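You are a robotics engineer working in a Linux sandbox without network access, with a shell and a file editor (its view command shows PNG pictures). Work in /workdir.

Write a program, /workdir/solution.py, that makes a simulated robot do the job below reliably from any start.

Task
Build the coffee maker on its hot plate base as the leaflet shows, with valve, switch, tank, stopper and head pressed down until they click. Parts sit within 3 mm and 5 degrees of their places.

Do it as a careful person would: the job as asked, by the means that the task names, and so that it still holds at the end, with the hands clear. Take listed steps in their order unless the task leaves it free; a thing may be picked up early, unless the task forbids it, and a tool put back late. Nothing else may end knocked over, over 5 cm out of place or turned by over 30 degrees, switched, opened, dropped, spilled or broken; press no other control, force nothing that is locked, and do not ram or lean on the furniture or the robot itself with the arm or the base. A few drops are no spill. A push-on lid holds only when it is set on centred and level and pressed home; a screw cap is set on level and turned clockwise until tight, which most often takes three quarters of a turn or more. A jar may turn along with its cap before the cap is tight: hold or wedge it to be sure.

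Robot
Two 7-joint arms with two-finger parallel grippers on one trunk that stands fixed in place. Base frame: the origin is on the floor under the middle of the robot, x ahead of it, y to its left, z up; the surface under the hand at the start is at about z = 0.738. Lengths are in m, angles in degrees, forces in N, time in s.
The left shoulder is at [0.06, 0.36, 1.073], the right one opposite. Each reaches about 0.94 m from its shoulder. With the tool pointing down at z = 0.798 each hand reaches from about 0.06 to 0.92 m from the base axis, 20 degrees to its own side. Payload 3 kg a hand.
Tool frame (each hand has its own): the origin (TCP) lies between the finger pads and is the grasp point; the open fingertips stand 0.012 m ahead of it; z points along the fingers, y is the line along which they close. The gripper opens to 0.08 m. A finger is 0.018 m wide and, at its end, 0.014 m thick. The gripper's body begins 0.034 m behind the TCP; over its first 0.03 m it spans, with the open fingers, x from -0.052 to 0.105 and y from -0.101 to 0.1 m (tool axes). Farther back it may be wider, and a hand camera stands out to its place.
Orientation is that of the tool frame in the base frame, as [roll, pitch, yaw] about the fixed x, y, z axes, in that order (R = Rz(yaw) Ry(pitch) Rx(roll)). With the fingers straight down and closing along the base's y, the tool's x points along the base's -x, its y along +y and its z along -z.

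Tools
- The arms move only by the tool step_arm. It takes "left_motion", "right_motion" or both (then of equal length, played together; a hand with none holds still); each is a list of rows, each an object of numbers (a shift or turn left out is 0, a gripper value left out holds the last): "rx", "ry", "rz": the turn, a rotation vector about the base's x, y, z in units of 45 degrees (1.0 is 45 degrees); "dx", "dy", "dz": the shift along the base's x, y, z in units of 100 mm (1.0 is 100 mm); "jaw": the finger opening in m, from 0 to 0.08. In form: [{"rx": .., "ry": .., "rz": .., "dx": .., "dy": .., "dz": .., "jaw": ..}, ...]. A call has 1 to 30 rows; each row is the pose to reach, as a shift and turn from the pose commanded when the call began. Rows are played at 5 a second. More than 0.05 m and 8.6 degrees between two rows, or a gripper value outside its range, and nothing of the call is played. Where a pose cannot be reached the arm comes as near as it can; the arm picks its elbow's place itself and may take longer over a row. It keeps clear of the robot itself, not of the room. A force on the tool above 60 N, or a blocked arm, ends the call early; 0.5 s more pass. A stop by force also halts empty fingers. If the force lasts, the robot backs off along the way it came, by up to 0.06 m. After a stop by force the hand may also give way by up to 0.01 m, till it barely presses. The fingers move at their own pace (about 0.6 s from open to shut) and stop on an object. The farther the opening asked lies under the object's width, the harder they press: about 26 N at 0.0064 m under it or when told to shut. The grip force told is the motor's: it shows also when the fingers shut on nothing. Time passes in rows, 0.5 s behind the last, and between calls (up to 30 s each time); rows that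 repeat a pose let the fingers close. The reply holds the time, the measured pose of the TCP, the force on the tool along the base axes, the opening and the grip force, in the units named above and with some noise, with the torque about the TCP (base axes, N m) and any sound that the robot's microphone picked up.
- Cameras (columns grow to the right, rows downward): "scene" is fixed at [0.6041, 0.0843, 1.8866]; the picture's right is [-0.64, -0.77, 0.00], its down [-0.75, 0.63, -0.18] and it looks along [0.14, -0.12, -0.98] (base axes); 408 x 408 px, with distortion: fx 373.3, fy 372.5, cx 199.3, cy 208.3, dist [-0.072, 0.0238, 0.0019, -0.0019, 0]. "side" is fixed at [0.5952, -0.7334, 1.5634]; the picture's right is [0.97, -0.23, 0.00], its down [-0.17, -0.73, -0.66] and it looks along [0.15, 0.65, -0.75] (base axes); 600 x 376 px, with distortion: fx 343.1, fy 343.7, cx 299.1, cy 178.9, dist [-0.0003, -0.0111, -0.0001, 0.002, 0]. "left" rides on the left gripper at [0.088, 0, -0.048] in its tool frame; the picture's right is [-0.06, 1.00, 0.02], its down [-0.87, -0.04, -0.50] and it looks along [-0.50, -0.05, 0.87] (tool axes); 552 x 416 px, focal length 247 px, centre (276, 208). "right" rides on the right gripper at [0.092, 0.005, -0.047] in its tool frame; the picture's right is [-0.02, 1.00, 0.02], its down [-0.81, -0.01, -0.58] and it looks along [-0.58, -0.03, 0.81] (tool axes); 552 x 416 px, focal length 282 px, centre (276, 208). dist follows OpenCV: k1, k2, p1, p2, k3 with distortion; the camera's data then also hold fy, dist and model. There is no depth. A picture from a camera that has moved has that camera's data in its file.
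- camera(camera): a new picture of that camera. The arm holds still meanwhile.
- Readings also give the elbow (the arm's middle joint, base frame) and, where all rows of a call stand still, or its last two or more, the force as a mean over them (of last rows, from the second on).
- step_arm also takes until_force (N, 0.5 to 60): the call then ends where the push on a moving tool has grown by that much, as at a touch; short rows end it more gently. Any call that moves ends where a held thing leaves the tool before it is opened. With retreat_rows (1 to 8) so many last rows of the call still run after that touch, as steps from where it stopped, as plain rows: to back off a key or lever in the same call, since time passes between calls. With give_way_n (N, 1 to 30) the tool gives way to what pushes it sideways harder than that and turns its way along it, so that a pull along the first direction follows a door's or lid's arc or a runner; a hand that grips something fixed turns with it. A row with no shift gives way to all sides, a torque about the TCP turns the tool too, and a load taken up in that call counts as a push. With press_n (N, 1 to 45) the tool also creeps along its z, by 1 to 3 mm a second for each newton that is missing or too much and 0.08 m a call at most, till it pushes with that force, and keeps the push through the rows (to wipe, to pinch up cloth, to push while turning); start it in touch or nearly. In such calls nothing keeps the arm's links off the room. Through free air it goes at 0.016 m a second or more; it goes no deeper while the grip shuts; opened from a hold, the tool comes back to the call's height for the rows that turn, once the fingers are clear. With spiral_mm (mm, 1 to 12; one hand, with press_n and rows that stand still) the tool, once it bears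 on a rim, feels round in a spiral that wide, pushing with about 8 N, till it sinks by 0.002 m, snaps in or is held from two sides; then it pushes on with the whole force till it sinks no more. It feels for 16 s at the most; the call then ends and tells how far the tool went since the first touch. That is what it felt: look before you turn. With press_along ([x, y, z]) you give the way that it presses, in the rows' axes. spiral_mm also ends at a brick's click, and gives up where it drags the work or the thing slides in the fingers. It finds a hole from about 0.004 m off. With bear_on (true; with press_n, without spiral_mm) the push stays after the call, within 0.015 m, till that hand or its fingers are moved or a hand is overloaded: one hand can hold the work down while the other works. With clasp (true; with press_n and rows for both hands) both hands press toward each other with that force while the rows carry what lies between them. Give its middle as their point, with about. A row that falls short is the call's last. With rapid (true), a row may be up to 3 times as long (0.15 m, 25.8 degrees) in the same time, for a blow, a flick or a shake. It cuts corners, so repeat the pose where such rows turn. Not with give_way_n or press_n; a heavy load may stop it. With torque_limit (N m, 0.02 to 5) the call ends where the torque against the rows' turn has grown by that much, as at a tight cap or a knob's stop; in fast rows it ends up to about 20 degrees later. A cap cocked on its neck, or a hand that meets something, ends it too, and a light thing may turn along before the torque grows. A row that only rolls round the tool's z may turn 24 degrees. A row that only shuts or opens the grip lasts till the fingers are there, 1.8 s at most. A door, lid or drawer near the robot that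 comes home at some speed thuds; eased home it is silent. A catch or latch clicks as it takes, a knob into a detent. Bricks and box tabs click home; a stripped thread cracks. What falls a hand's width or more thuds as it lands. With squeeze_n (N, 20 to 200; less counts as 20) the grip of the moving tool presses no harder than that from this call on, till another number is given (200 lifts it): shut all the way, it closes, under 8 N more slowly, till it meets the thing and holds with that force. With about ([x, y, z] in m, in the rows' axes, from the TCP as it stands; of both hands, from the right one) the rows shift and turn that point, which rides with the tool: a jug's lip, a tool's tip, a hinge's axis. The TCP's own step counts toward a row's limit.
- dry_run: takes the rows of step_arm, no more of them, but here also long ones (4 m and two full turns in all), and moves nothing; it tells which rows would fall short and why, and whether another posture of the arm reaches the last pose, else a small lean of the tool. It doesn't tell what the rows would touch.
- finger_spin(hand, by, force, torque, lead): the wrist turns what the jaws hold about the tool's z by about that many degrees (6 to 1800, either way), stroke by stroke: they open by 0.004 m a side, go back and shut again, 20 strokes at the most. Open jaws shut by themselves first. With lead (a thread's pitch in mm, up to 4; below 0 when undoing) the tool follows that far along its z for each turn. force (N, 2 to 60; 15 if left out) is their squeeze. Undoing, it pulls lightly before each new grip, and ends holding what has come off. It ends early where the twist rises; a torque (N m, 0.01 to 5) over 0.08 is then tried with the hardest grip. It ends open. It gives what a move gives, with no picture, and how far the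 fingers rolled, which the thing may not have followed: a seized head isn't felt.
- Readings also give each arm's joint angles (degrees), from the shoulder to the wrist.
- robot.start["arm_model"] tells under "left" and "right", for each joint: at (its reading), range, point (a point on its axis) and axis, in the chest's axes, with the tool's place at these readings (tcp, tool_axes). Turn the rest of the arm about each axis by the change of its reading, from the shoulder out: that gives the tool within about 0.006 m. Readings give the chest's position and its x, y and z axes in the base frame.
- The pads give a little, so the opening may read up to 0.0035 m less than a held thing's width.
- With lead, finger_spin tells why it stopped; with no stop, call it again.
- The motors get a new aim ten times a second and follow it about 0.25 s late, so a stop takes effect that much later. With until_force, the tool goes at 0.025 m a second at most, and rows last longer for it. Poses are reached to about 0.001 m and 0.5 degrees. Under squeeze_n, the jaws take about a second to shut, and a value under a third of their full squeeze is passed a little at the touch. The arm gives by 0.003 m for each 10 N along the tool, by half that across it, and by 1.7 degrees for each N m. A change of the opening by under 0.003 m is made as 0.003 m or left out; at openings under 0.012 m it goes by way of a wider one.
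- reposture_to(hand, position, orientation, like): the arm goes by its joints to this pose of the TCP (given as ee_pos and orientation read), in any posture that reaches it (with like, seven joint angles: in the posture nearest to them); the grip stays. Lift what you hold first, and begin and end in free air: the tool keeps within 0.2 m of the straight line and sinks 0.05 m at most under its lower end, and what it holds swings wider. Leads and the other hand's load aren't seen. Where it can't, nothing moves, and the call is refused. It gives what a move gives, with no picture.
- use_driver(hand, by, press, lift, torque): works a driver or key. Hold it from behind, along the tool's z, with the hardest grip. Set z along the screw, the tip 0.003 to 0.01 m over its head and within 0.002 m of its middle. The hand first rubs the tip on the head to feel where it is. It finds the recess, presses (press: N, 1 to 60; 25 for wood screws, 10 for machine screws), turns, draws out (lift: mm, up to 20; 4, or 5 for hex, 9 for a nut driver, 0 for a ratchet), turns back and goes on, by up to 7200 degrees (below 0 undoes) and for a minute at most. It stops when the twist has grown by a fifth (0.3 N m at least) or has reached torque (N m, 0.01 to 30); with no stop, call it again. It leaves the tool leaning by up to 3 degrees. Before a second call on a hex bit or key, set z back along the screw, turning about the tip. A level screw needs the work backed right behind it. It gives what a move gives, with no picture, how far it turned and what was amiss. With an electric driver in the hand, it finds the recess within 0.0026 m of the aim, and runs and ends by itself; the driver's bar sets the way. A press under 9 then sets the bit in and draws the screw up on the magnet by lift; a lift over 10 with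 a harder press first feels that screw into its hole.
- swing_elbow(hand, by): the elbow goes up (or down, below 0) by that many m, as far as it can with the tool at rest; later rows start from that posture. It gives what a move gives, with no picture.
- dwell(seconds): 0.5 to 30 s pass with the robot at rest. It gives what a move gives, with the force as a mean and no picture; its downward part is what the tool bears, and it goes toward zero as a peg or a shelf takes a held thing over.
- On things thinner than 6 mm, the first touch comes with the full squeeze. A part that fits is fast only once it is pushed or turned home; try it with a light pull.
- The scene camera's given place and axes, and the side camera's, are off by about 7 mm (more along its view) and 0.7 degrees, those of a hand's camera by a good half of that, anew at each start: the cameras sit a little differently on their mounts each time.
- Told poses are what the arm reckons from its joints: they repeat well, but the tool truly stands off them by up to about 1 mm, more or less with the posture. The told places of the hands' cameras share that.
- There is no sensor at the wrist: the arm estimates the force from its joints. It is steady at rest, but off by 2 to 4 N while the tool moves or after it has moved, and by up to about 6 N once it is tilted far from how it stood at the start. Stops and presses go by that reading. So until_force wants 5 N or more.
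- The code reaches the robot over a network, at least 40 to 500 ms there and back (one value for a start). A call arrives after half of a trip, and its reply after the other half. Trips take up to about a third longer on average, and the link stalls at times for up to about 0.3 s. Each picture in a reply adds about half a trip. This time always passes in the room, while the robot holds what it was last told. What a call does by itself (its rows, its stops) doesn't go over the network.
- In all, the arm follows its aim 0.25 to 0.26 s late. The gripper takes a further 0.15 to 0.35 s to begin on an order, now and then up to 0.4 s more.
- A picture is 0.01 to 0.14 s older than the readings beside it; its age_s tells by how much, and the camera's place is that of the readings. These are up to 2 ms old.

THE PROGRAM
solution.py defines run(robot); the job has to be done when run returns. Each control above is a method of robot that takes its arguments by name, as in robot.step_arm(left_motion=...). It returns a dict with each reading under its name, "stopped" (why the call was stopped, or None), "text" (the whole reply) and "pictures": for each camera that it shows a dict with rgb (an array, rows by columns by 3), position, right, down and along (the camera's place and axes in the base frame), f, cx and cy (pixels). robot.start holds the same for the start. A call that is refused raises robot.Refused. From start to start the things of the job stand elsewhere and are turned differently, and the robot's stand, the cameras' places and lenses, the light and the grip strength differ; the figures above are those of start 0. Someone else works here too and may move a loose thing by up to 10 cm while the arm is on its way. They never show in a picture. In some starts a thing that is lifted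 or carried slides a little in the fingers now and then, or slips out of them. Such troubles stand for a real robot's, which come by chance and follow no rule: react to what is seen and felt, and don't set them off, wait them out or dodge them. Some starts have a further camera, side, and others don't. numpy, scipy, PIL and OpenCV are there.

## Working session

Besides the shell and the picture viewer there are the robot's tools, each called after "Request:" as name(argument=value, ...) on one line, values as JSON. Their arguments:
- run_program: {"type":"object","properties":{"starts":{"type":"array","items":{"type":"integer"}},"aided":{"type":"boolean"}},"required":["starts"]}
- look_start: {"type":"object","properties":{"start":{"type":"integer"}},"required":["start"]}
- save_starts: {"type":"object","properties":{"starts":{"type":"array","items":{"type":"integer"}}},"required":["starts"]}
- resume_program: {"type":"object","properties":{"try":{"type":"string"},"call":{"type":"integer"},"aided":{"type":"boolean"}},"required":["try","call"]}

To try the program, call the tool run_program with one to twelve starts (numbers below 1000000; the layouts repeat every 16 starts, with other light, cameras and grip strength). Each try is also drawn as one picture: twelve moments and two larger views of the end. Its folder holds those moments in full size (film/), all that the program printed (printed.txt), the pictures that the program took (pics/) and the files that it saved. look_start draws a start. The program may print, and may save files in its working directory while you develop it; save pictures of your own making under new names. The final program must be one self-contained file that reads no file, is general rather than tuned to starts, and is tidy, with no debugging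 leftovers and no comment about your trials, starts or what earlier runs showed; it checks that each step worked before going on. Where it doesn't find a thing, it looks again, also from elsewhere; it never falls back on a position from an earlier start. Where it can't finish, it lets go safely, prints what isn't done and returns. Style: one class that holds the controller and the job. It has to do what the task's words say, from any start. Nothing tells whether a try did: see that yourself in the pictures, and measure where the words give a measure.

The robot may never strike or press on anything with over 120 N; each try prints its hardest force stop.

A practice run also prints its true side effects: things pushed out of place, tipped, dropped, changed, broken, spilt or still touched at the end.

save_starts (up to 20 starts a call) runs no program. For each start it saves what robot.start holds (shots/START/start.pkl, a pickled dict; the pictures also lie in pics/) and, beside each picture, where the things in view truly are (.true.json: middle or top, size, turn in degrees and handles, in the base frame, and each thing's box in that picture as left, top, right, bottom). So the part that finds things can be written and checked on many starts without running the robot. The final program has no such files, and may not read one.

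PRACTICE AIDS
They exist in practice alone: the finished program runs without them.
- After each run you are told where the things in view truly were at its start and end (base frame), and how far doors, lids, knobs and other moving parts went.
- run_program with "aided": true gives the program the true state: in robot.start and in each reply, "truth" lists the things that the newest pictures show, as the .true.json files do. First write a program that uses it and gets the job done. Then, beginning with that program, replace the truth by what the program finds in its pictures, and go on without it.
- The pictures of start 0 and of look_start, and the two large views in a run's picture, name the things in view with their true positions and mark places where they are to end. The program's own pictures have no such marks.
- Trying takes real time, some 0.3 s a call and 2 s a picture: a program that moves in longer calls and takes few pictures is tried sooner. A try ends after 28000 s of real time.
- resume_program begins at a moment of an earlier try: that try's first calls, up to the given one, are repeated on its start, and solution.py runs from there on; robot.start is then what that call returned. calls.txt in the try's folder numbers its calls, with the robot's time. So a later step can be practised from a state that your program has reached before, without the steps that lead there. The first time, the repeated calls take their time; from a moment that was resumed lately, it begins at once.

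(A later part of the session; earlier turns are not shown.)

```bash
cd /workdir && cat src/e_job.py
```

```text
    # ------------------------------------------------------------------ keeping track of things

    def look_from(self, hand, tool):
        """A picture from a pose; empty fingers open to be out of the way."""
        self.travel(hand, tool, jaw=None if self.load(hand) else 80)
        return self.look(hand)

    def look_over_bench(self, forward=0):
        views = []
        self.park_both()
        for hand, side in SIDES.items():
            for x, y, z, twist, lean in SURVEY:
                place = self.shift(x + forward, 60 - side * y, z + 40 * ('tube' in self.built))
                views.append(self.look_from(hand, place @ self.turn(y=lean) @ self.turn(z=-side * twist) @ DOWN))
            self.park(hand)
        return views

    def survey(self):
        """Finds all parts, and learns from them how the cameras sit, the table's height and the parts' size."""
        missing = []
        for forward in (0, -45, 30):
            views = self.look_over_bench(forward)
            self.poses, self.mounts, missing = {}, {hand: np.eye(4) for hand in SIDES}, ['base']
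            self.set_scale(1.0)
            self.calibrate(views, [], (24, 24, 12, 6, 3))
            self.poses['base'] = self.search('base', views, rise=8).pose
            self.table = self.poses['base'][2, 3]
            if self.calibrate(views, ['base'], (12, 12, 8, 8, 5, 3, 3)) < 0.7:
                self.poses, self.table = {}, TABLE_HEIGHT
                continue
            for name in SEARCH_ORDER:
                found, stand = self.search(name, views), name + ' stand'
                if found.score > SURE:
                    self.poses[name] = found.pose
                    if stand in SHAPES:
                        self.poses[stand] = self.search(stand, views, found.pose[:2, 3:] + (-9, 9)).pose
            missing = [name for name in PARTS if name not in self.poses]
            if not missing:
                self.calibrate(views, ['base'] + [name for name in PARTS if name != 'tube'], (4, 3, 2, 2))
                self.sight_tube(views)
                self.map_bench(views)
                return
        raise RuntimeError('cannot find the ' + ', '.join(missing))

    def inspect(self, hand, point, distance, count=2):
        """Pictures of a point from several sides."""
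        self.make_way_for(hand)
        views = []
        for _ in range(count):
            views.append(self.look_from(hand, self.vantage(hand, point, distance, views)))
        return views

    def sight_tube(self, views):
        """The tube leans a little in its hole."""
        found = self.fit({'tube': self.poses['tube']}, views, (0.3, 0.3, 0.3, 1, 1, 0), spans=(9, 4, 2.5))
        if found.score > FOUND:
            self.poses['tube'] = found.pose

    def check_loose(self, views, without=None):
        """Notes the loose parts that should be plain to see in the views, but are not."""
        for name in PARTS:
            if name in self.poses and name not in self.built and name != without:
                model, pose = self.models[name], self.poses[name]
                near = [view for view in views if self.project(view, self.apply(pose, model.cloud[::5]))[1].mean() > 0.7
                        and np.linalg.norm((self.eye(view) - pose)[:2, 3]) < 260]
                found = self.fit({name: pose}, near, (2, 2, 0, 0, 0, 2), spans=(4, 2.5))
                if found.count > 25 and found.score < 0.3:
                    self.lost[name] = pose

    def sight_part(self, name, views):
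        """Refines the place of a part that is about to be taken; the last view has to show it there."""
        found = self.fit({name: self.poses[name]}, views[-1:], (2, 2, 0, 0, 0, 3))
        if found.score < FOUND:
            self.lost[name] = self.poses[name]
            raise RuntimeError(f'the {name} is not where it was')
        self.poses[name] = self.fit(found.poses, views, (1.2, 1.2, 0, 0, 0, 3), spans=(4, 2.5)).pose

    def sight_machine(self, views, carrier='base'):
        """Refines the place of all that is built, and then of the part that is to carry the next one."""
        for marks in (('base', 'switch'), ('base', 'switch', 'head')):
            guess = {name: self.poses[name] for name in marks if name in self.built}
            found = self.fit(guess, views, (1.5, 1.5, 0, 0, 0, 1))
            if found.count > 100:
                break
        if found.score > 0.35:
            change = found.pose @ inv(self.poses['base'])
            self.poses.update({name: change @ self.poses[name] for name in self.built if name in self.poses})
        elif found.count > 60:
            self.lost['base'] = self.poses['base']
            raise RuntimeError('the base is not where it was')
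        if 'tube' in self.built:
            self.sight_tube(views)
        if carrier != 'base':
            own = self.fit({carrier: self.poses[carrier]}, views, (1, 1, 0, 0, 0, 0.5))
            if own.score > FOUND and own.count > 40:
                self.poses[carrier] = own.pose

    def find_again(self, name):
        """Looks for a thing near where it was last known, and then all over the bench."""
        last = self.lost[name]
        hand = self.held.hand if self.held else 'left' if last[1, 3] > 0 else 'right'
        point = np.r_[last[:2, 3], self.table + 30]
        for reach in (140, 260, None):
            views = self.inspect(hand, point, 150 + reach, 3) if reach else self.look_over_bench()
            area = np.add(point[:2, None], (-reach, reach)) if reach else BENCH
            found = self.search_anyhow(name, views, area)
            if found.score > FOUND:
                self.poses.update(found.poses)
                del self.lost[name]
                return
        raise RuntimeError(f'cannot find the {name}')

    def search_anyhow(self, name, views, area):
        """Searches for the machine as far as it is built, or for a part: on the table, on the base or in its seat."""
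        known = self.poses
        group = self.built if name == 'base' else [name]
        self.poses = {other: pose for other, pose in known.items() if other not in group}
        if name == 'base':
            top = 'head' if 'head' in self.built else 'base'
            riders = {other: inv(known[top]) @ known[other] for other in group}
            found = self.search(top, views, area, self.shift(z=known[top][2, 3]), riders=riders)
        else:
            found = self.search(name, views, area, rise=2 * (name + ' stand' in SHAPES))
            for level in (0, BASE_TOP * self.scale):
                if found.score < 0.85:
                    found = max(found, self.search_fallen(name, views, area, level), key=lambda fit: fit.merit)
            if PARTS[name].on in self.built:
                seated = self.fit({name: self.seat(name)}, views, (3, 3, 4, 3, 3, 3))
                if seated.count > 40 and seated.score > found.score:
                    found = seated
        self.poses = known
        return found

    # ------------------------------------------------------------------ handling a part

    def make_way_for(self, hand):
        self.park('left' if hand == 'right' else 'right')

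    def carried(self):
        return self.tool(self.held.hand) @ self.held.pose

    def approach(self, plan):
        """Brings the fingers down to a part, guided by sight."""
        name, hand, grip = plan.name, plan.hand, plan.pick
        self.make_way_for(hand)
        self.failed_grips.append((name, hand, grip.kind))
        self.travel(hand, self.over(self.poses[name], grip, 60), jaw=grip.opening)
        self.failed_grips.pop()
        view = self.look(hand)
        self.sight_part(name, [view])
        self.check_loose([view], without=name)
        if self.lost:
            raise RuntimeError('something nearby was moved')
        self.move(hand, self.over(self.poses[name], grip, 28), step=12)
        self.sight_part(name, [view, self.look(hand)])
        goal = self.poses[name] @ grip.pose
        self.move(hand, self.over(self.poses[name], grip, 24))
        if not self.lower(hand, goal, 2) and (self.tool(hand) - goal)[2, 3] > 2.5:
            self.failed_grips.append((name, hand, grip.kind))
            self.lost[name] = self.poses[name]
            raise RuntimeError('the fingers met something')

    def push_aside(self, plan):
        way = (plan.spot - self.poses[plan.name])[:2, 3]
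        self.approach(plan)
        self.move(plan.hand, self.shift(*way) @ self.aims[plan.hand], step=4, until_force=8)
        self.rise(plan.hand, 60)
        self.lost[plan.name] = plan.spot

    def close_on(self, hand, grip):
        """Shuts the jaws till they hold the grip's width; fingertips that catch on a wider ledge go a little higher."""
        for _ in range(3):
            self.set_jaw(hand, 0, squeeze_n=SOFT_GRIP)
            excess = self.width(hand) - grip.width
            if abs(excess) < min(2.5, 0.7 * grip.width):
                return True
            self.set_jaw(hand, grip.opening)
            if excess < 0:
                break
            self.rise(hand, 1)
        return False

    def grasp(self, plan):
        """Takes hold of a part; it is then bound for its seat, or for a spot on the table."""
        name, hand, grip = plan.name, plan.hand, plan.pick
        self.approach(plan)
        tool, aim = self.tool(hand), self.aims[hand]
        if not self.close_on(hand, grip):
            self.failed_grips.append((name, hand, grip.kind))
            self.lost[name] = self.poses[name]
            raise RuntimeError('the grasp missed')
        # The jaws centre the part between them; across that line it stays as it lay.
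        off = inv(self.poses[name] @ grip.pose) @ self.shift(z=(self.aims[hand] - aim)[2, 3]) @ tool
        pose = inv(plan.place.pose @ self.shift(off[0, 3], 0, off[2, 3]) @ self.turn(y=self.rotation(off)[1]))
        anchor = self.aims[hand] if self.in_seat(name, 20, 6, 30) else None
        self.held = Record(hand=hand, name=name, pose=pose, grip=plan.place, width=self.width(hand),
                           origin=self.poses.pop(name) @ grip.pose @ inv(plan.place.pose), spot=plan.spot, misses=0,
                           anchor=anchor)

    def pick(self, plan):
        self.grasp(plan)
        pose = self.held.pose
        self.set_jaw(plan.hand, 0, squeeze_n=FULL_GRIP)
        self.rise(plan.hand, 60)
        self.check_grip(self.look(plan.hand))
        slide = self.held.pose @ inv(pose)
        if max(np.linalg.norm(slide[:3, 3]), np.linalg.norm(self.rotation(slide))) > 9:
            self.bind_for_origin()

    def bind_for_origin(self):
        """Has a badly held part put back, so that it can be taken anew."""
        if self.held.name + ' stand' not in SHAPES:
            self.held.spot = self.held.origin

    def check_grip(self, view=None):
        """Makes sure that the part is still held, and sees whether it has slid in the fingers."""
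        held = self.held
        if self.width(held.hand) < max(held.width - 4, 0.4 * held.width):
            self.lost[held.name], self.held = self.carried(), None
            raise RuntimeError(f'the {held.name} slipped out')
        if not view:
            return
        pose = held.pose
        score = self.fit({held.name: view.tool @ pose}, [view], FIRM, view.tool, (4, 3, 2.5)).score
        if score > SURE:
            return
        # The simplest account of the picture is taken: a slide, else a slide with a swing.
        bar = max(score + 0.25, 0.65)
        for slack, swing, drop in [(SLID, 0, 0), *product([SWUNG], (0, -10, 10, -20, 20), range(0, 31, 6))]:
            guess = self.shift(z=-drop) @ view.tool @ self.turn(y=swing) @ pose
            found = self.fit({held.name: guess}, [view], slack, view.tool, (20, 12, 7, 4, 2.5))
            if found.score > bar:
                bar, held.pose = found.score + 0.05, inv(view.tool) @ found.pose
            if bar > 0.85:
                break

    def let_go(self):
        """Opens the jaws; the hand first rises a little, or its fingertips would drag the part aside."""
        held, pose = self.held, self.carried()
        self.rise(held.hand, 1.2 + np.clip((self.tool(held.hand) - self.aims[held.hand])[2, 3], 0, 15))
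        self.set_jaw(held.hand, held.grip.opening)
        self.poses[held.name], self.held = pose, None
        self.move(held.hand, self.over(self.aims[held.hand] @ inv(held.grip.pose), held.grip, 50), step=12)

    def set_down(self):
        """Sets the part on its spot; one that had fallen over, or would not go in, is then looked at afresh."""
        held = self.held
        self.travel(held.hand, self.shift(z=50) @ held.spot @ inv(held.pose))
        self.check_grip(self.look(held.hand))
        self.move(held.hand, self.shift(z=20) @ held.spot @ inv(held.pose), step=10)
        self.lower(held.hand, self.shift(z=-0.8) @ held.spot @ inv(held.pose))
        self.let_go()
        if held.spot[2, 3] < self.table + 15 and self.tilt(held.spot) < LYING:
            self.poses[held.name] = self.upright(self.poses[held.name])
        if held.misses > 2 or self.tilt(held.origin) > LYING:
            self.lost[held.name] = self.poses[held.name]

    def nudge(self, name):
        """Moves a part that sits a little off to the middle of its seat."""
        seat = self.seat(name)
        plan = self.plan(name, self.poses, [seat])
        if not plan:
            raise RuntimeError('there is no way to set it right')
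        if PARTS[name].round:
            seat = seat @ self.turn(z=self.yaw(inv(seat) @ self.poses[name]))
        plan.place = plan.pick
        self.grasp(plan)
        self.rise(plan.hand, 1)
        self.lower(plan.hand, self.shift(z=0.5) @ seat @ inv(self.held.pose))
        self.let_go()
        self.review(plan.hand, name)

    def descend(self, target):
        """Goes down till the part bears on something; gives how high over the target that is."""
        height = np.inf
        for _ in range(4):
            before, height = height, (self.carried() - target)[2, 3]
            if height < 2 or height > before - 1:
                break
            self.rise(self.held.hand, -height - 8, step=2 if height < 30 else 5, until_force=6)
            self.held.anchor = self.tool(self.held.hand)
            self.check_grip()
        return (self.carried() - target)[2, 3]

    def mouth(self, name):
        """The pose at which a part starts to go in; the tank and the spray arm have to meet the tube's top."""
        seat = self.seat(name)
        top = self.apply(inv(seat) @ self.poses['tube'], UP * self.models['tube'].high[2]) if name in ON_TUBE else None
        if name == 'tank':
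            seat = seat @ self.shift(*top[:2])
        elif name == 'arm':
            swing = -np.degrees(0.75 * top[1] / SOCKET_TO_SADDLE)
            seat = seat @ self.shift(*top[:2]) @ self.turn(z=swing) @ self.shift(x=-ON_TUBE[name] * self.scale)
        elif name in ('switch', 'valve'):
            # A hand that bears down yields away from its shoulder, so it aims a little short.
            seat = self.shift(*1.2 * self.unit((self.shoulders[self.held.hand] - seat[:3, 3])[:2])) @ seat
        return self.shift(z=PARTS[name].entry * self.scale) @ seat

    def bring(self):
        """Carries the part over its seat and lines it up there by sight."""
        hand, name = self.held.hand, self.held.name
        self.travel(hand, self.shift(z=30) @ self.mouth(name) @ inv(self.held.pose))
        view = self.look(hand)
        self.check_grip(view)
        if name in ('tank', 'cover'):
            self.travel(hand, self.side_look(view))
            self.sight_machine([self.look(hand)], PARTS[name].on)
            self.travel(hand, self.shift(z=30) @ self.mouth(name) @ inv(self.held.pose))
            self.check_grip(self.look(hand))
        else:
            self.sight_machine([view], PARTS[name].on)
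            self.move(hand, self.shift(z=12) @ self.mouth(name) @ inv(self.held.pose), step=8, until_force=8)
            view = self.look(hand)
            self.check_grip(view)
            self.sight_machine([view], PARTS[name].on)
        if name == 'valve':
            found = self.fit({name: view.tool @ self.held.pose}, [view], (2, 2, 0, 0, 0, 0))
            if found.score > FOUND:
                self.held.pose = inv(view.tool) @ found.pose

    def dab(self):
        """Sets the part down lightly at points all round its mouth till it slips in."""
        hand, name = self.held.hand, self.held.name
        mouth, (pitch, depth) = self.mouth(name), DABS[name]
        points = sorted(((0.866 * b, -a - b / 2) for a, b in product(range(-3, 4), repeat=2)),
                        key=lambda point: np.hypot(1.1 * point[0], point[1] + 0.05))
        for count, point in enumerate(points[:19]):
            if count:
                self.rise(hand, 9)
            aim = mouth @ self.shift(*pitch * np.array(point)) @ inv(self.held.pose)
            self.move(hand, self.shift(z=7) @ aim, step=8)
            self.lower(hand, self.shift(z=3) @ aim, 2)
            self.descend(self.shift(z=1 - depth) @ mouth)
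            if count == 6:
                self.check_grip(self.look(hand))
            if (mouth - self.carried())[2, 3] > depth:
                return
        raise RuntimeError('it does not slip in')

    def square_up(self):
        """Brings a part that is over the tube's top in line with its seat; the tube goes along."""
        name, here = self.held.name, self.shift(*self.carried()[:3, 3])
        across = self.shift(*(self.seat(name) - here)[:2, 3])
        swing = self.turn(z=self.yaw(self.seat(name) @ inv(self.mouth(name))))
        self.move(self.held.hand, across @ here @ swing @ inv(here) @ self.aims[self.held.hand], step=2)

    def insert(self):
        """Lowers the part into its seat, feels for the hole if need be, and presses it till it clicks."""
        hand, name = self.held.hand, self.held.name
        part, seat = PARTS[name], self.seat(name)
        self.clicked = False
        if name in DABS:
            self.dab()
        else:
            self.lower(hand, self.shift(z=3) @ self.mouth(name) @ inv(self.held.pose))
        if name in ON_TUBE:
            self.square_up()
        height = self.descend(seat)
        if name != 'valve' and height > ENGAGED * part.lip > 0 and not self.clicked:
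            self.play(hand, [self.aims[hand]] * 3, press_n=10, spiral_mm=3, press_along=[0, 0, -1])
            self.aims[hand] = self.tool(hand)
            height = self.descend(seat)
        if part.push and height < part.lip - CHAMFER:
            self.press(hand)
        self.check_grip(None if self.clicked or not part.push else self.look(hand))
        enough = 15 if name in ('cone', 'mesh') else max(4, ENGAGED * part.lip)
        if not self.clicked and (name == 'head' or (self.carried() - seat)[2, 3] > enough):
            raise RuntimeError('it did not go in')

    def leave_stuck(self):
        """A machine that is gone from under a part that was just in it hangs on that part: both are set down."""
        name = self.held.name
        self.move(self.held.hand, self.held.anchor, step=4, until_force=15)
        self.let_go()
        self.lost[name] = self.poses[name]

    def push_home(self, name):
        """Presses on a part that sits in its seat with the fingertips."""
        height, turn, opening = PARTS[name].push
        cloud = self.obstacles(self.poses, without=name, grain=3.0)
        top = self.shift(z=height * self.scale + TIP + 3)
        pushes = [(hand, Record(pose=top @ self.turn(z=a) @ self.turn(y=lean) @ DOWN,
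                                opening=opening, cost=abs(lean) / 3, slant=0))
                  for hand, a, lean in product(SIDES, range(turn, 360, 180 if opening else 30), (0, -10, 10))]
        costs = [push.cost + self.rate(hand, push, self.poses[name], 40, cloud) for hand, push in pushes]
        if min(costs) == np.inf:
            raise RuntimeError('there is no way to press on it')
        hand, push = pushes[np.argmin(costs)]
        self.make_way_for(hand)
        self.travel(hand, self.over(self.poses[name], push, 40), jaw=opening)
        self.sight_part(name, [self.look(hand)])
        self.lower(hand, self.poses[name] @ push.pose)
        self.rise(hand, -16, step=2, until_force=6)
        self.press(hand)
        self.rise(hand, 50)
        self.poses[name][2, 3] = self.seat(name)[2, 3]
        self.review(hand, name)

    def review(self, hand, name):
        """Looks at a part that was put in, and at the machine; a jug is looked at along with its stopper."""
        model, spin, riders = self.models[name], not PARTS[name].round, {}
        if name == 'jug' and 'stopper' in self.built:
            riders['stopper'] = inv(self.poses[name]) @ self.seat('stopper')
        top = self.apply(self.poses[name], (*model.centre[:2], model.high[2] + 6))
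        views = self.inspect(hand, top, 170 + model.radius / 2)
        self.sight_machine(views, PARTS[name].on)
        found, sunk = (self.fit({name: pose, **{other: pose @ place for other, place in riders.items()}},
                                views, (across, across, 1, 1, 1, 3 * spin), spans=(10, 5, 2.5))
                       for pose, across in ((self.poses[name], 4), (self.seat(name), 1)))
        if sunk.score > found.score + 0.05:
            found = sunk
        if found.score > FOUND:
            self.poses.update(found.poses)
        elif not self.clicked:
            self.lost[name] = self.poses[name]
            raise RuntimeError(f'the {name} is not to be seen in its seat')

    def in_seat(self, name, height, across, angle=4):
        off = inv(self.seat(name)) @ self.poses[name]
        turn = self.tilt(off) if PARTS[name].round else np.linalg.norm(self.rotation(off))
        return np.linalg.norm(off[:2, 3]) < across and abs(off[2, 3]) < height and turn < angle

    # ------------------------------------------------------------------ the job

    def advance(self, name):
        """Does the next thing that a part needs; tells whether it is then in place."""
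        if 'base' in self.lost and self.held and self.held.anchor is not None:
            self.leave_stuck()
        for other in list(self.lost):
            self.find_again(other)
        if not self.held and PARTS[name].push and name != 'head' and self.in_seat(name, PARTS[name].lip - 1.5, 3.5, 8):
            self.push_home(name)
            return self.clicked
        if not self.held and not PARTS[name].push and self.in_seat(name, 2.5, 6, 12):
            return True
        if not self.held:
            if name in TWOFOLD and abs(self.yaw(inv(self.seat(name)) @ self.poses[name])) > 90:
                self.poses[name] = self.poses[name] @ self.turn(z=180)
            plan = self.plan(name, self.poses)
            if not plan and name == 'tube' and self.tilt(self.poses[name]) > 70:
                self.poses[name] = self.poses[name] @ self.shift(z=self.models[name].high[2]) @ self.turn(y=180)
                plan = self.plan(name, self.poses)
            plan = plan or self.detour(name)
            if not plan.pick.opening:
                self.push_aside(plan)
                return False
            self.pick(plan)
        self.held.misses += 1
        if self.held.misses > 2:
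            self.bind_for_origin()
        if self.held.spot is not None:
            self.set_down()
            return False
        hand = self.held.hand
        self.bring()
        self.insert()
        self.let_go()
        self.review(hand, name)
        return self.clicked if PARTS[name].push else self.in_seat(name, 2.5, 6, 12)

    def back_off(self):
        """Lifts a hand that is down among the things; a part that is built in stays where it is."""
        if self.held and self.held.name in self.built:
            self.let_go()
        cloud = self.obstacles(self.poses)
        for hand in SIDES:
            for _ in range(6):
                if self.clearance(hand, self.tool(hand), self.width(hand), cloud, self.load(hand)) > 15:
                    break
                self.rise(hand, 40)

    def centre(self, name, limits=(1.3, 1.5, 1.8)):
        """Sees to it that a part with play sits well within its tolerance; the stopper takes the jug along."""
        if name == 'stopper':
            self.poses['jug'][:2, 3] = self.seat('jug')[:2, 3]
        if name in LOOSE_FIT:
            for across in limits:
                if self.in_seat(name, 2.5, across, 1.8 * across):
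                    break
                self.nudge(name)
            if not self.in_seat(name, 2.5, 2.5):
                raise RuntimeError('it does not stay in its place')
            self.poses[name] = self.shift(z=self.seat(name)[2, 3] - self.table) @ self.upright(self.poses[name])
        elif name != 'tube':
            self.poses[name] = self.seat(name)
        return True

    def install(self, name):
        pressed = self.clicked and PARTS[name].push and not self.held
        return (pressed or self.advance(name)) and self.centre(name)

    def recheck(self, name):
        """Looks again at a loose part that later steps may have jolted, and sets it right."""
        self.review('right' if self.poses['base'][1, 0] < 0 else 'left', name)
        return self.centre(name, (1.8, 2.0))

    def persist(self, step, name):
        """Goes on with a step through troubles; tells whether it came to be done."""
        self.clicked = False
        for _ in range(TRIES):
            try:
                if self.held:
                    self.check_grip()
                self.back_off()
                if step(name):
                    return True
            except (RuntimeError, self.robot.Refused) as trouble:
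                print(f'{name}: {trouble}')
        return False

    def build(self):
        self.survey()
        for name in PARTS:
            if not self.persist(self.install, name):
                return
            self.built.append(name)
            if name == 'head':
                self.persist(self.recheck, 'jug')
        if not self.persist(self.recheck, 'jug'):
            self.built.remove('jug')

    def put_back(self):
        if self.held:
            self.held.spot = self.held.origin
            self.set_down()

    def park_both(self):
        for hand in SIDES:
            self.park(hand)

    def run(self):
        """Builds as far as it can; whatever stops it, the hands are then emptied and taken clear."""
        for step in (self.build, self.back_off, self.put_back, self.back_off, self.park_both):
            try:
                step()
            except Exception as trouble:
                print('Stopped:', trouble)
        left = [name for name in PARTS if name not in self.built]
        print('Not done: ' + ', '.join(left) if left else 'The coffee maker is built.')
```

```bash
cd /workdir; cat src/a2_consts.py src/a_shapes.py
```

```text
mesh nudge VERIFIED (run 039). final build 67466f6f; unaided from 204 on (enter ends in ends.txt, chk.py)
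final build df0b53c8; unaided from 210 on; fs.py lists force stops
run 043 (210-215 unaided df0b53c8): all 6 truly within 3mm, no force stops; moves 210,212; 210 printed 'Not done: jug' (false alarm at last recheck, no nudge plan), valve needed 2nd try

# The parts in the leaflet's order.  Each sits on another one, at a place in that one's frame, and is
# guided over the last `entry` mm of its way down; the last `lip` mm are a close fit.
# A grip is (x, y, lowest height of the fingers, turn of the closing line from the part's y, width,
# greatest lean of the hand, cost); a ROUGH one serves only to shift the part on the table.
# A part that clicks has a `push`: (height, turn, opening) for the fingertips to press on it.
ROUGH = 50
RIM = [(np.cos(a), np.sin(a), np.degrees(a) - 90) for a in np.radians([45, 70, 95, 120, 145, 215, 240, 265, 290, 315])]
PARTS = {
    'switch': Record(on='base', at=(84.1, -55.8, 17.4), entry=15.4, round=False, lip=15.4, push=(27.8, 0, 0),
                     grips=[(0, 0, 19.8, 0, 12.4, 10, 0), (0, 0, 19.8, 90, 18.6, 10, 1),
                            (0, 0, 6, 0, 17.4, 0, ROUGH), (0, 0, 6, 90, 23.2, 0, ROUGH)]),
    'valve': Record(on='base', at=(-67.3, -35.2, 17.8), entry=15.5, round=True, lip=15.5, push=(33.3, 0, 0),
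                    grips=[(0, 0, 17, 0, 14, 20, 0), (0, 0, 8, 0, 14, 0, ROUGH), (5.5, 0, 17, 0, 14, 10, ROUGH)]),
    'tube': Record(on='base', at=(-67.3, 0, 17.7), entry=15.5, round=True, lip=15.5, push=None,
                   grips=[(0, 0, 165, 0, 9.6, 60, 0), (0, 0, 120, 0, 9.6, 0, 0)]
                   + [(0, 0, z, 0, 9.6, 0, ROUGH) for z in (4, 35, 80, 197)]),
    'tank': Record(on='base', at=(-67.3, 0, 33.1), entry=186, round=False, lip=6.8, push=(155.8, 90, 52),
                   grips=[(0, y, z, 90, 64.2, 40, abs(y) / 30 + (z - 132) / 8)
                          for y in (0, -30, 30, -38, 38) for z in (132, 140)]
                   + [(0, y, 134, 0, 2.3, 40, ROUGH) for y in (-59.3, 59.3)]),
    'jug': Record(on='base', at=(39.3, 0, 36.2), entry=4, round=False, lip=0, push=None,
                  grips=[(52, 0, 71, 0, 15.8, 40, 0), (77, 0, 42, 0, 17.8, 60, ROUGH)]
                  + [(35.7 * x, 35.7 * y, 80.5, a, 4.7, 35, 4) for x, y, a in RIM]),
    'stopper': Record(on='jug', at=(0, 0, 85.6), entry=7.2, round=True, lip=7, push=(22.5, 0, 0),
                      grips=[(0, 0, 11.6, 0, 22, 30, 0)]),
    'head': Record(on='tank', at=(66.1, 0, 147.9), entry=8, round=False, lip=8, push=(46.3, 0, 0),
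                   grips=[(-23.3, 0, 12.5, 90, 6.5, 40, 0), (-23.3, 0, 20, 90, 6.5, 40, 2)]
                   + [(x, y, 24, 90, 2.2, 45, ROUGH) for x in (-98, 98) for y in (-25, 0, 25)]
                   + [(0, y, 24, 0, 2.2, 40, ROUGH) for y in (-61.4, 61.4)]),
    'cone': Record(on='head', at=(40.5, 0, -30.6), entry=42, round=True, lip=0, push=None,
                   grips=[(0, 43.5, 46.3, 0, 3.1, 40, 0)]),
    'mesh': Record(on='head', at=(40.5, 0, -26.7), entry=53, round=False, lip=0, push=None,
                   grips=[(0, 0, 37, 0, 7.6, 40, 0)]
                   + [(38.7 * x, 38.7 * y, 38, a, 3.6, 40, ROUGH) for x, y, a in RIM if abs(y) > 0.8]),
    'arm': Record(on='head', at=(-10.4, 0, 27.7), entry=10.2, round=False, lip=0, push=None,
                  grips=[(-32, 0, 1.5, 0, 13, 30, 0), (8, 0, 1.5, 0, 13, 40, ROUGH)]),
    'cover': Record(on='head', at=(0, 0, 40.1), entry=6.3, round=False, lip=6.3, push=None,
                    grips=[(0, 0, 10.5, 0, 13, 30, 0)]),
}
LOOSE_FIT = 'jug', 'stopper', 'cone', 'mesh', 'arm'
TWOFOLD = 'switch', 'mesh', 'cover'  # these look the same after half a turn
ON_TUBE = {'tank': 0, 'arm': -56}  # where along its x a part goes over the tube
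SOCKET_TO_SADDLE = 44
# Some parts are dabbed down till they slip in: how far apart the points are, and how deep that is.
DABS = {'valve': (1.0, 3), 'tank': (2.2, 4), 'arm': (1.8, 4)}
SEARCH_ORDER = ['cover', 'tank', 'stopper', 'cone', 'mesh', 'tube', 'valve', 'switch', 'arm', 'head', 'jug']

# Where the right hand goes to look over the bench: x, y, z, twist and lean.  The left one mirrors it.
SURVEY = [(680, -220, 1050, -70, 0), (600, -340, 1080, 0, 15), (620, -80, 1030, 0, 10),
          (700, -140, 1030, 90, 0), (700, -60, 1030, 175, -20), (760, -340, 1060, 175, -25)]

TABLE, UNKNOWN = 0, 1
OPPONENT = np.array([[0.3, 0.45, 0.25], [1.0, -1.0, 0.0], [-0.6, -0.6, 1.2]])
PALETTE = np.array(list(COLOURS.values())) @ OPPONENT.T
BLOOM = 0.22  # pixels by which a bright area spreads over a dark one
VIEW_DOUBT = [0.6, 0.25, 0.25]  # by how much the hand's height and tilt may be off in a view
# How far a part may be off in the fingers, along and about the tool's axes.
FIRM, SLID, SWUNG = (0.4, 0.3, 0.4, 0.3, 0.4, 0.3), (3, 0.3, 5, 0.3, 0.4, 0.3), (2, 0.3, 4, 1.5, 5, 1.5)
PICTURE_SPOTS = (0, 0), (-0.4, 0), (0.4, 0), (0, -0.35)  # where in a picture a thing is well seen
TABLE_HEIGHT = 738.0  # roughly, till it is measured
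CELL = 3.0  # of the grid on which things are searched for
BENCH = (500, 1020), (-620, 740)
BACK_OF_BENCH = (760, 1200), (-700, 780)
BASE_TOP = 32.8
STAND_FLOOR = 2.8  # how high over the table a part stands in its stand
FOUND, SURE = 0.45, 0.55  # shares of a thing's edges that have to be seen
CHAMFER = 2.5  # a part that is this deep in a close fit has found it
ENGAGED = 0.65  # and it stays there once no more than this share of the fit is left
LYING = 12  # a part that is tilted more has fallen over
LEVEL = 0.02  # the fingers never point higher than this
TRIES = 10
SOFT_GRIP, FULL_GRIP = 20, 200  # N; the jaws close softly while they square a part up
SIDES = {'left': 1, 'right': -1}
DOWN = np.diag([-1.0, 1.0, -1.0, 1.0])
UP = np.array([0.0, 0.0, 1.0])
TIP = 11.3  # from the TCP to the fingertips
BLADE = 10.5, 15.5  # half the extent of the shut fingertips along the tool's x and y
PUSH_LEANS = (0, 0), (0, -15), (0, 15), (0, -30), (-15, 0), (15, 0)
PAD_EDGES = [((8.05, 9.94, -3.4), (8.05, 9.94, 6.6)), ((-7.4, 8.56, -4.95), (6.6, 8.56, -4.95)),
             ((-8.95, 1.5, -4.93), (-8.95, 6.5, -4.93)), ((8.05, 7, 10.85), (8.05, 0.5, 10.85))]
UPPER_ARM, FOREARM, FOREARM_BEND, WRIST_OFFSET, HAND_LENGTH = 326.6, 392.7, 12.1, 88.0, 207.0
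REST_JOINTS = [0, -20, 0, 135, 0, 65, 0]


class CoffeeMakerJob:
    """Finds the parts, plans and makes the moves, and checks each step of the leaflet."""

    def __init__(self, robot):
        self.robot = robot
        self.reply = robot.start
        chest = np.asarray(robot.start['chest position'])
        self.shoulders = {hand: 1000 * (chest + robot.start['arm_model'][hand]['point'][0]) for hand in SIDES}
        self.mounts = {hand: np.eye(4) for hand in SIDES}
        self.aims = {hand: self.tool(hand) for hand in SIDES}
        self.brackets = {}
        self.table = TABLE_HEIGHT
        self.poses = {}
        self.backdrop = np.zeros((1, 3))
        self.built = ['base']
        self.lost = {}
        self.failed_grips = []
        self.room = None
        self.held = None
        self.clicked = False
        self.set_scale(1.0)

"""Builds the coffee maker on its hot plate base with two arms and their hand cameras.

Every part is a small model of coloured solids.  The models are searched for and fitted to the
edges in the pictures, and they also serve to plan grasps that are in reach and touch nothing else.
Inside the program lengths are in mm and angles in degrees; a pose is a 4 x 4 matrix.
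"""
from itertools import product
from types import SimpleNamespace as Record

import cv2
import numpy as np
from numpy.linalg import inv
from scipy.ndimage import binary_fill_holes
from scipy.spatial import ConvexHull, KDTree
from scipy.spatial.transform import Rotation

COLOURS = {
    'table': (125, 142, 130), 'unknown': (0, 0, 0), 'black': (42, 42, 42), 'hole': (8, 8, 8),
    'grey': (68, 70, 76), 'copper': (172, 85, 45), 'red': (170, 25, 35), 'blue': (35, 100, 185),
    'cream': (185, 185, 165), 'white': (195, 195, 190), 'yellow': (110, 85, 5),
    'steel': (125, 142, 130), 'silver': (130, 132, 135), 'clear': (119, 138, 150),
    'gap': (85, 92, 85), 'navy': (20, 55, 135),
}

# How the main colours look against the table: log brightness, red / green, blue / green; and their spread.
TINTS = {
    'black': ((-1.0, 0.05, 0.035), (0.68, 0.09, 0.06)), 'grey': ((-0.58, 0.06, 0.065), (0.4, 0.05, 0.045)),
    'copper': ((-0.29, 0.57, -0.24), (0.32, 0.24, 0.27)), 'red': ((-0.5, 0.98, 0), (0.4, 0.4, 0.35)),
    'cream': ((0.22, 0.11, -0.01), (0.38, 0.05, 0.06)), 'white': ((0.35, 0.09, 0.025), (0.27, 0.055, 0.055)),
    'yellow': ((-0.82, 0.28, -0.62), (0.48, 0.19, 0.3)), 'clear': ((-0.18, -0.045, 0.115), (0.36, 0.065, 0.065)),
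    'blue': ((-0.13, -0.18, 0.36), (0.3, 0.2, 0.19)), 'navy': ((-0.7, -0.45, 0.65), (0.45, 0.28, 0.28)),
    'paper': ((0, 0.11, 0.02), (1.2, 0.06, 0.06)), 'table': ((0, 0, 0), (0.35, 0.035, 0.035)),
}

# Solids are ('box', colour, x range, y range, z range[, corner radius]),
# ('frame', colour, x range, y range, z range, wall) and ('lathe', colour, (x, y), [(r, z), ...]).
# The machine's x runs from the tank to the hot plate; the first solid has the part's main colour.
SHAPES = {
    'base': [
        ('box', 'black', (-105.3, 105.3), (-73.2, 73.2), (0, 32.6), 8.3),
        ('frame', 'black', (-102.7, -31.6), (-63.8, 63.8), (32.6, 39.7), 2.3),
        ('lathe', 'black', (39.2, 0), [(49.3, 32.6), (49.3, 37.2), (44.7, 37.2), (44.7, 32.6)]),
        ('lathe', 'grey', (39.2, 0), [(0, 35.9), (44.7, 35.9)]),
        ('lathe', 'copper', (-67.3, 0), [(5.1, 33.1), (8.3, 33.1)]),
        ('lathe', 'hole', (-67.3, 0), [(0, 33.1), (5.1, 33.1)]),
        ('lathe', 'copper', (-67.3, -35.2), [(6.8, 33.1), (9.5, 33.1)]),
        ('lathe', 'hole', (-67.3, -35.2), [(0, 33.1), (6.8, 33.1)]),
        ('box', 'hole', (73.4, 94.2), (-63.3, -48.1), (30, 32.7)),
    ],
    'switch': [
        ('box', 'red', (-9.3, 9.3), (-6.2, 6.2), (19.3, 26.1), 3),
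        ('box', 'red', (-7.7, 7.7), (-4.8, 4.8), (26.1, 27.8)),
        ('box', 'black', (-11.6, 11.6), (-8.7, 8.7), (15.8, 19.3)),
        ('box', 'black', (-9.6, 9.6), (-6.6, 6.6), (0, 15.8)),
    ],
    'valve': [
        ('lathe', 'blue', (0, 0), [(0, 0), (5.7, 0), (5.7, 13.4), (7.1, 13.4), (7.1, 30.2), (5.1, 33), (0, 33)]),
    ],
    'tube': [
        ('lathe', 'copper', (0, 0), [(0, 0), (4.8, 0), (4.8, 201), (0, 201)]),
    ],
    'tank': [
        ('frame', 'clear', (-32.1, 32.1), (-60.4, 60.4), (0, 155.8), 2.3),
        ('box', 'clear', (-32.1, 32.1), (-60.4, 60.4), (0, 2.2)),
        ('lathe', 'gap', (0, 0), [(0, 2.4), (6.4, 2.4)]),
        ('lathe', 'gap', (0, -35.2), [(0, 2.4), (8.4, 2.4)]),
        *[('box', 'white', (-19.5, 19.5), (-60.7, -60), (z, z + 10.4)) for z in (33.2, 60.6, 87.9, 115.3)],
    ],
    'jug': [
        ('lathe', 'black', (0, 0), [(37.9, 79.5), (37.9, 92.4), (34, 92.4), (34, 79.4)]),
        ('box', 'black', (36.1, 79.5), (-7.9, 7.9), (78.7, 90.3)),
        ('box', 'black', (70.5, 83.9), (-8.8, 8.8), (25, 87.3), 4.7),
        ('lathe', 'steel', (0, 0), [(0, 0), (44, 0), (44, 60), (37.9, 79.5)]),
        ('lathe', 'silver', (0, 0), [(0, 2), (42, 2), (42, 60), (36, 79.5)]),
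    ],
    'stopper': [
        ('lathe', 'black', (0, 0), [(0, 0), (31.8, 0), (31.8, 7.2), (38.1, 7.2), (38.1, 9.4), (35.7, 10.9), (0, 10.9)]),
        ('lathe', 'grey', (0, 0), [(11, 10.9), (11, 22.5), (0, 22.5)]),
    ],
    'head': [
        ('frame', 'black', (-99.2, 99.2), (-62.5, 62.5), (8, 46.2), 2.2),
        ('frame', 'black', (-95.2, -37.1), (-57.2, 57.2), (0, 11), 3),
        ('frame', 'black', (-99, 99), (-58.5, 58.5), (8, 11), 9.4),
        ('frame', 'black', (-98, 98), (-61, 61), (8, 11), 3),
        ('frame', 'black', (-18, 98), (-59, 59), (8, 11), 11.5),
        ('box', 'black', (-42.5, -17), (-58, 58), (8, 11)),
        ('lathe', 'black', (40.5, 0), [(49.2, 8), (49.2, 0), (46.1, 0), (46.1, 11), (57.5, 11)]),
        ('box', 'black', (-26.5, -20), (-10.7, 10.7), (11, 30.5)),
        ('box', 'black', (-26.5, -20), (-10.7, -7.5), (30.5, 40)),
        ('box', 'black', (-26.5, -20), (7.5, 10.7), (30.5, 40)),
        ('box', 'steel', (-93.1, 93.1), (-62.8, -62), (17.9, 37.7)),
        ('box', 'black', (-8, 6), (-49, -35), (8, 11)),
        ('box', 'black', (-8, 6), (35, 49), (8, 11)),
        ('box', 'black', (76, 90), (-49, -35), (8, 11)),
        ('box', 'black', (76, 90), (35, 49), (8, 11)),
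    ],
    'cone': [
        ('lathe', 'grey', (0, 0), [(0, 0), (24.2, 0), (45.3, 31.8), (45.3, 42.4), (51.6, 42.4), (51.6, 45.6),
                                   (45.3, 45.6), (45.3, 56.1), (42, 56.1), (42, 31), (21.5, 2.5), (0, 2.5)]),
    ],
    'mesh': [
        ('lathe', 'yellow', (0, 0), [(21.9, 2), (40.5, 31.4), (40.5, 47.6)]),
        ('lathe', 'yellow', (0, 0), [(36.9, 47.6), (36.9, 28.7), (19.9, 2.5)]),
        ('lathe', 'black', (0, 0), [(40.5, 47.6), (40.5, 52.5), (36.9, 52.5), (36.9, 47.6)]),
        ('lathe', 'black', (0, 0), [(0, 0), (21.9, 0), (21.9, 2), (19.9, 2.5), (0, 2.5)]),
        ('box', 'black', (-37.6, 37.6), (-3.8, 3.8), (40.3, 52.5)),
    ],
    'arm': [
        ('box', 'white', (-52, 45), (-6.8, 6.8), (4.5, 12.6)),
        ('lathe', 'white', (-56, 0), [(0, 0), (8.7, 0), (8.7, 13.9), (7.2, 15), (0, 15)]),
        ('lathe', 'white', (50.7, 0), [(0, 0), (10.5, 0), (13.6, 2.8), (13.6, 12.8), (11.4, 15), (0, 15)]),
    ],
    'cover': [
        ('box', 'black', (-99.3, 99.3), (-62.4, 62.4), (6.9, 9.5), 3.5),
        ('box', 'black', (-95.3, 95.3), (-59, 59), (0, 6.9), 3.8),
        ('box', 'unknown', (-28, 28), (-6.2, 6.2), (9.5, 25.3), 4),
        ('box', 'silver', (-28, 28), (-6.2, 6.2), (25.3, 25.6), 4),
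    ],
    'valve stand': [('box', 'cream', (-29, 29), (-19, 19), (0, 15.8))],
    'tube stand': [('box', 'cream', (-29, 29), (-19, 19), (0, 43.8))],
    'finger': [
        ('box', 'unknown', (-10.5, 10.5), (-1, 15.5), (-11, 11.5)),
        ('box', 'unknown', (-11.5, 11.5), (4, 22), (-20, -9)),
        ('box', 'unknown', (-12.5, 12.5), (6, 28), (-45, -18)),
    ],
    'palm': [
        ('box', 'unknown', (-22, 22), (-102, 102), (-50, -34)),
        ('box', 'unknown', (-32, 32), (-104, 104), (-125, -50)),
        ('box', 'unknown', (-53, -20), (-20, 20), (-90, -43)),
        ('box', 'unknown', (66, 114), (-22, 22), (-90, -42)),
        ('box', 'unknown', (20, 80), (-14, 14), (-108, -66)),
        ('box', 'unknown', (-60, 60), (-60, 60), (-260, -108)),
    ],
}
```

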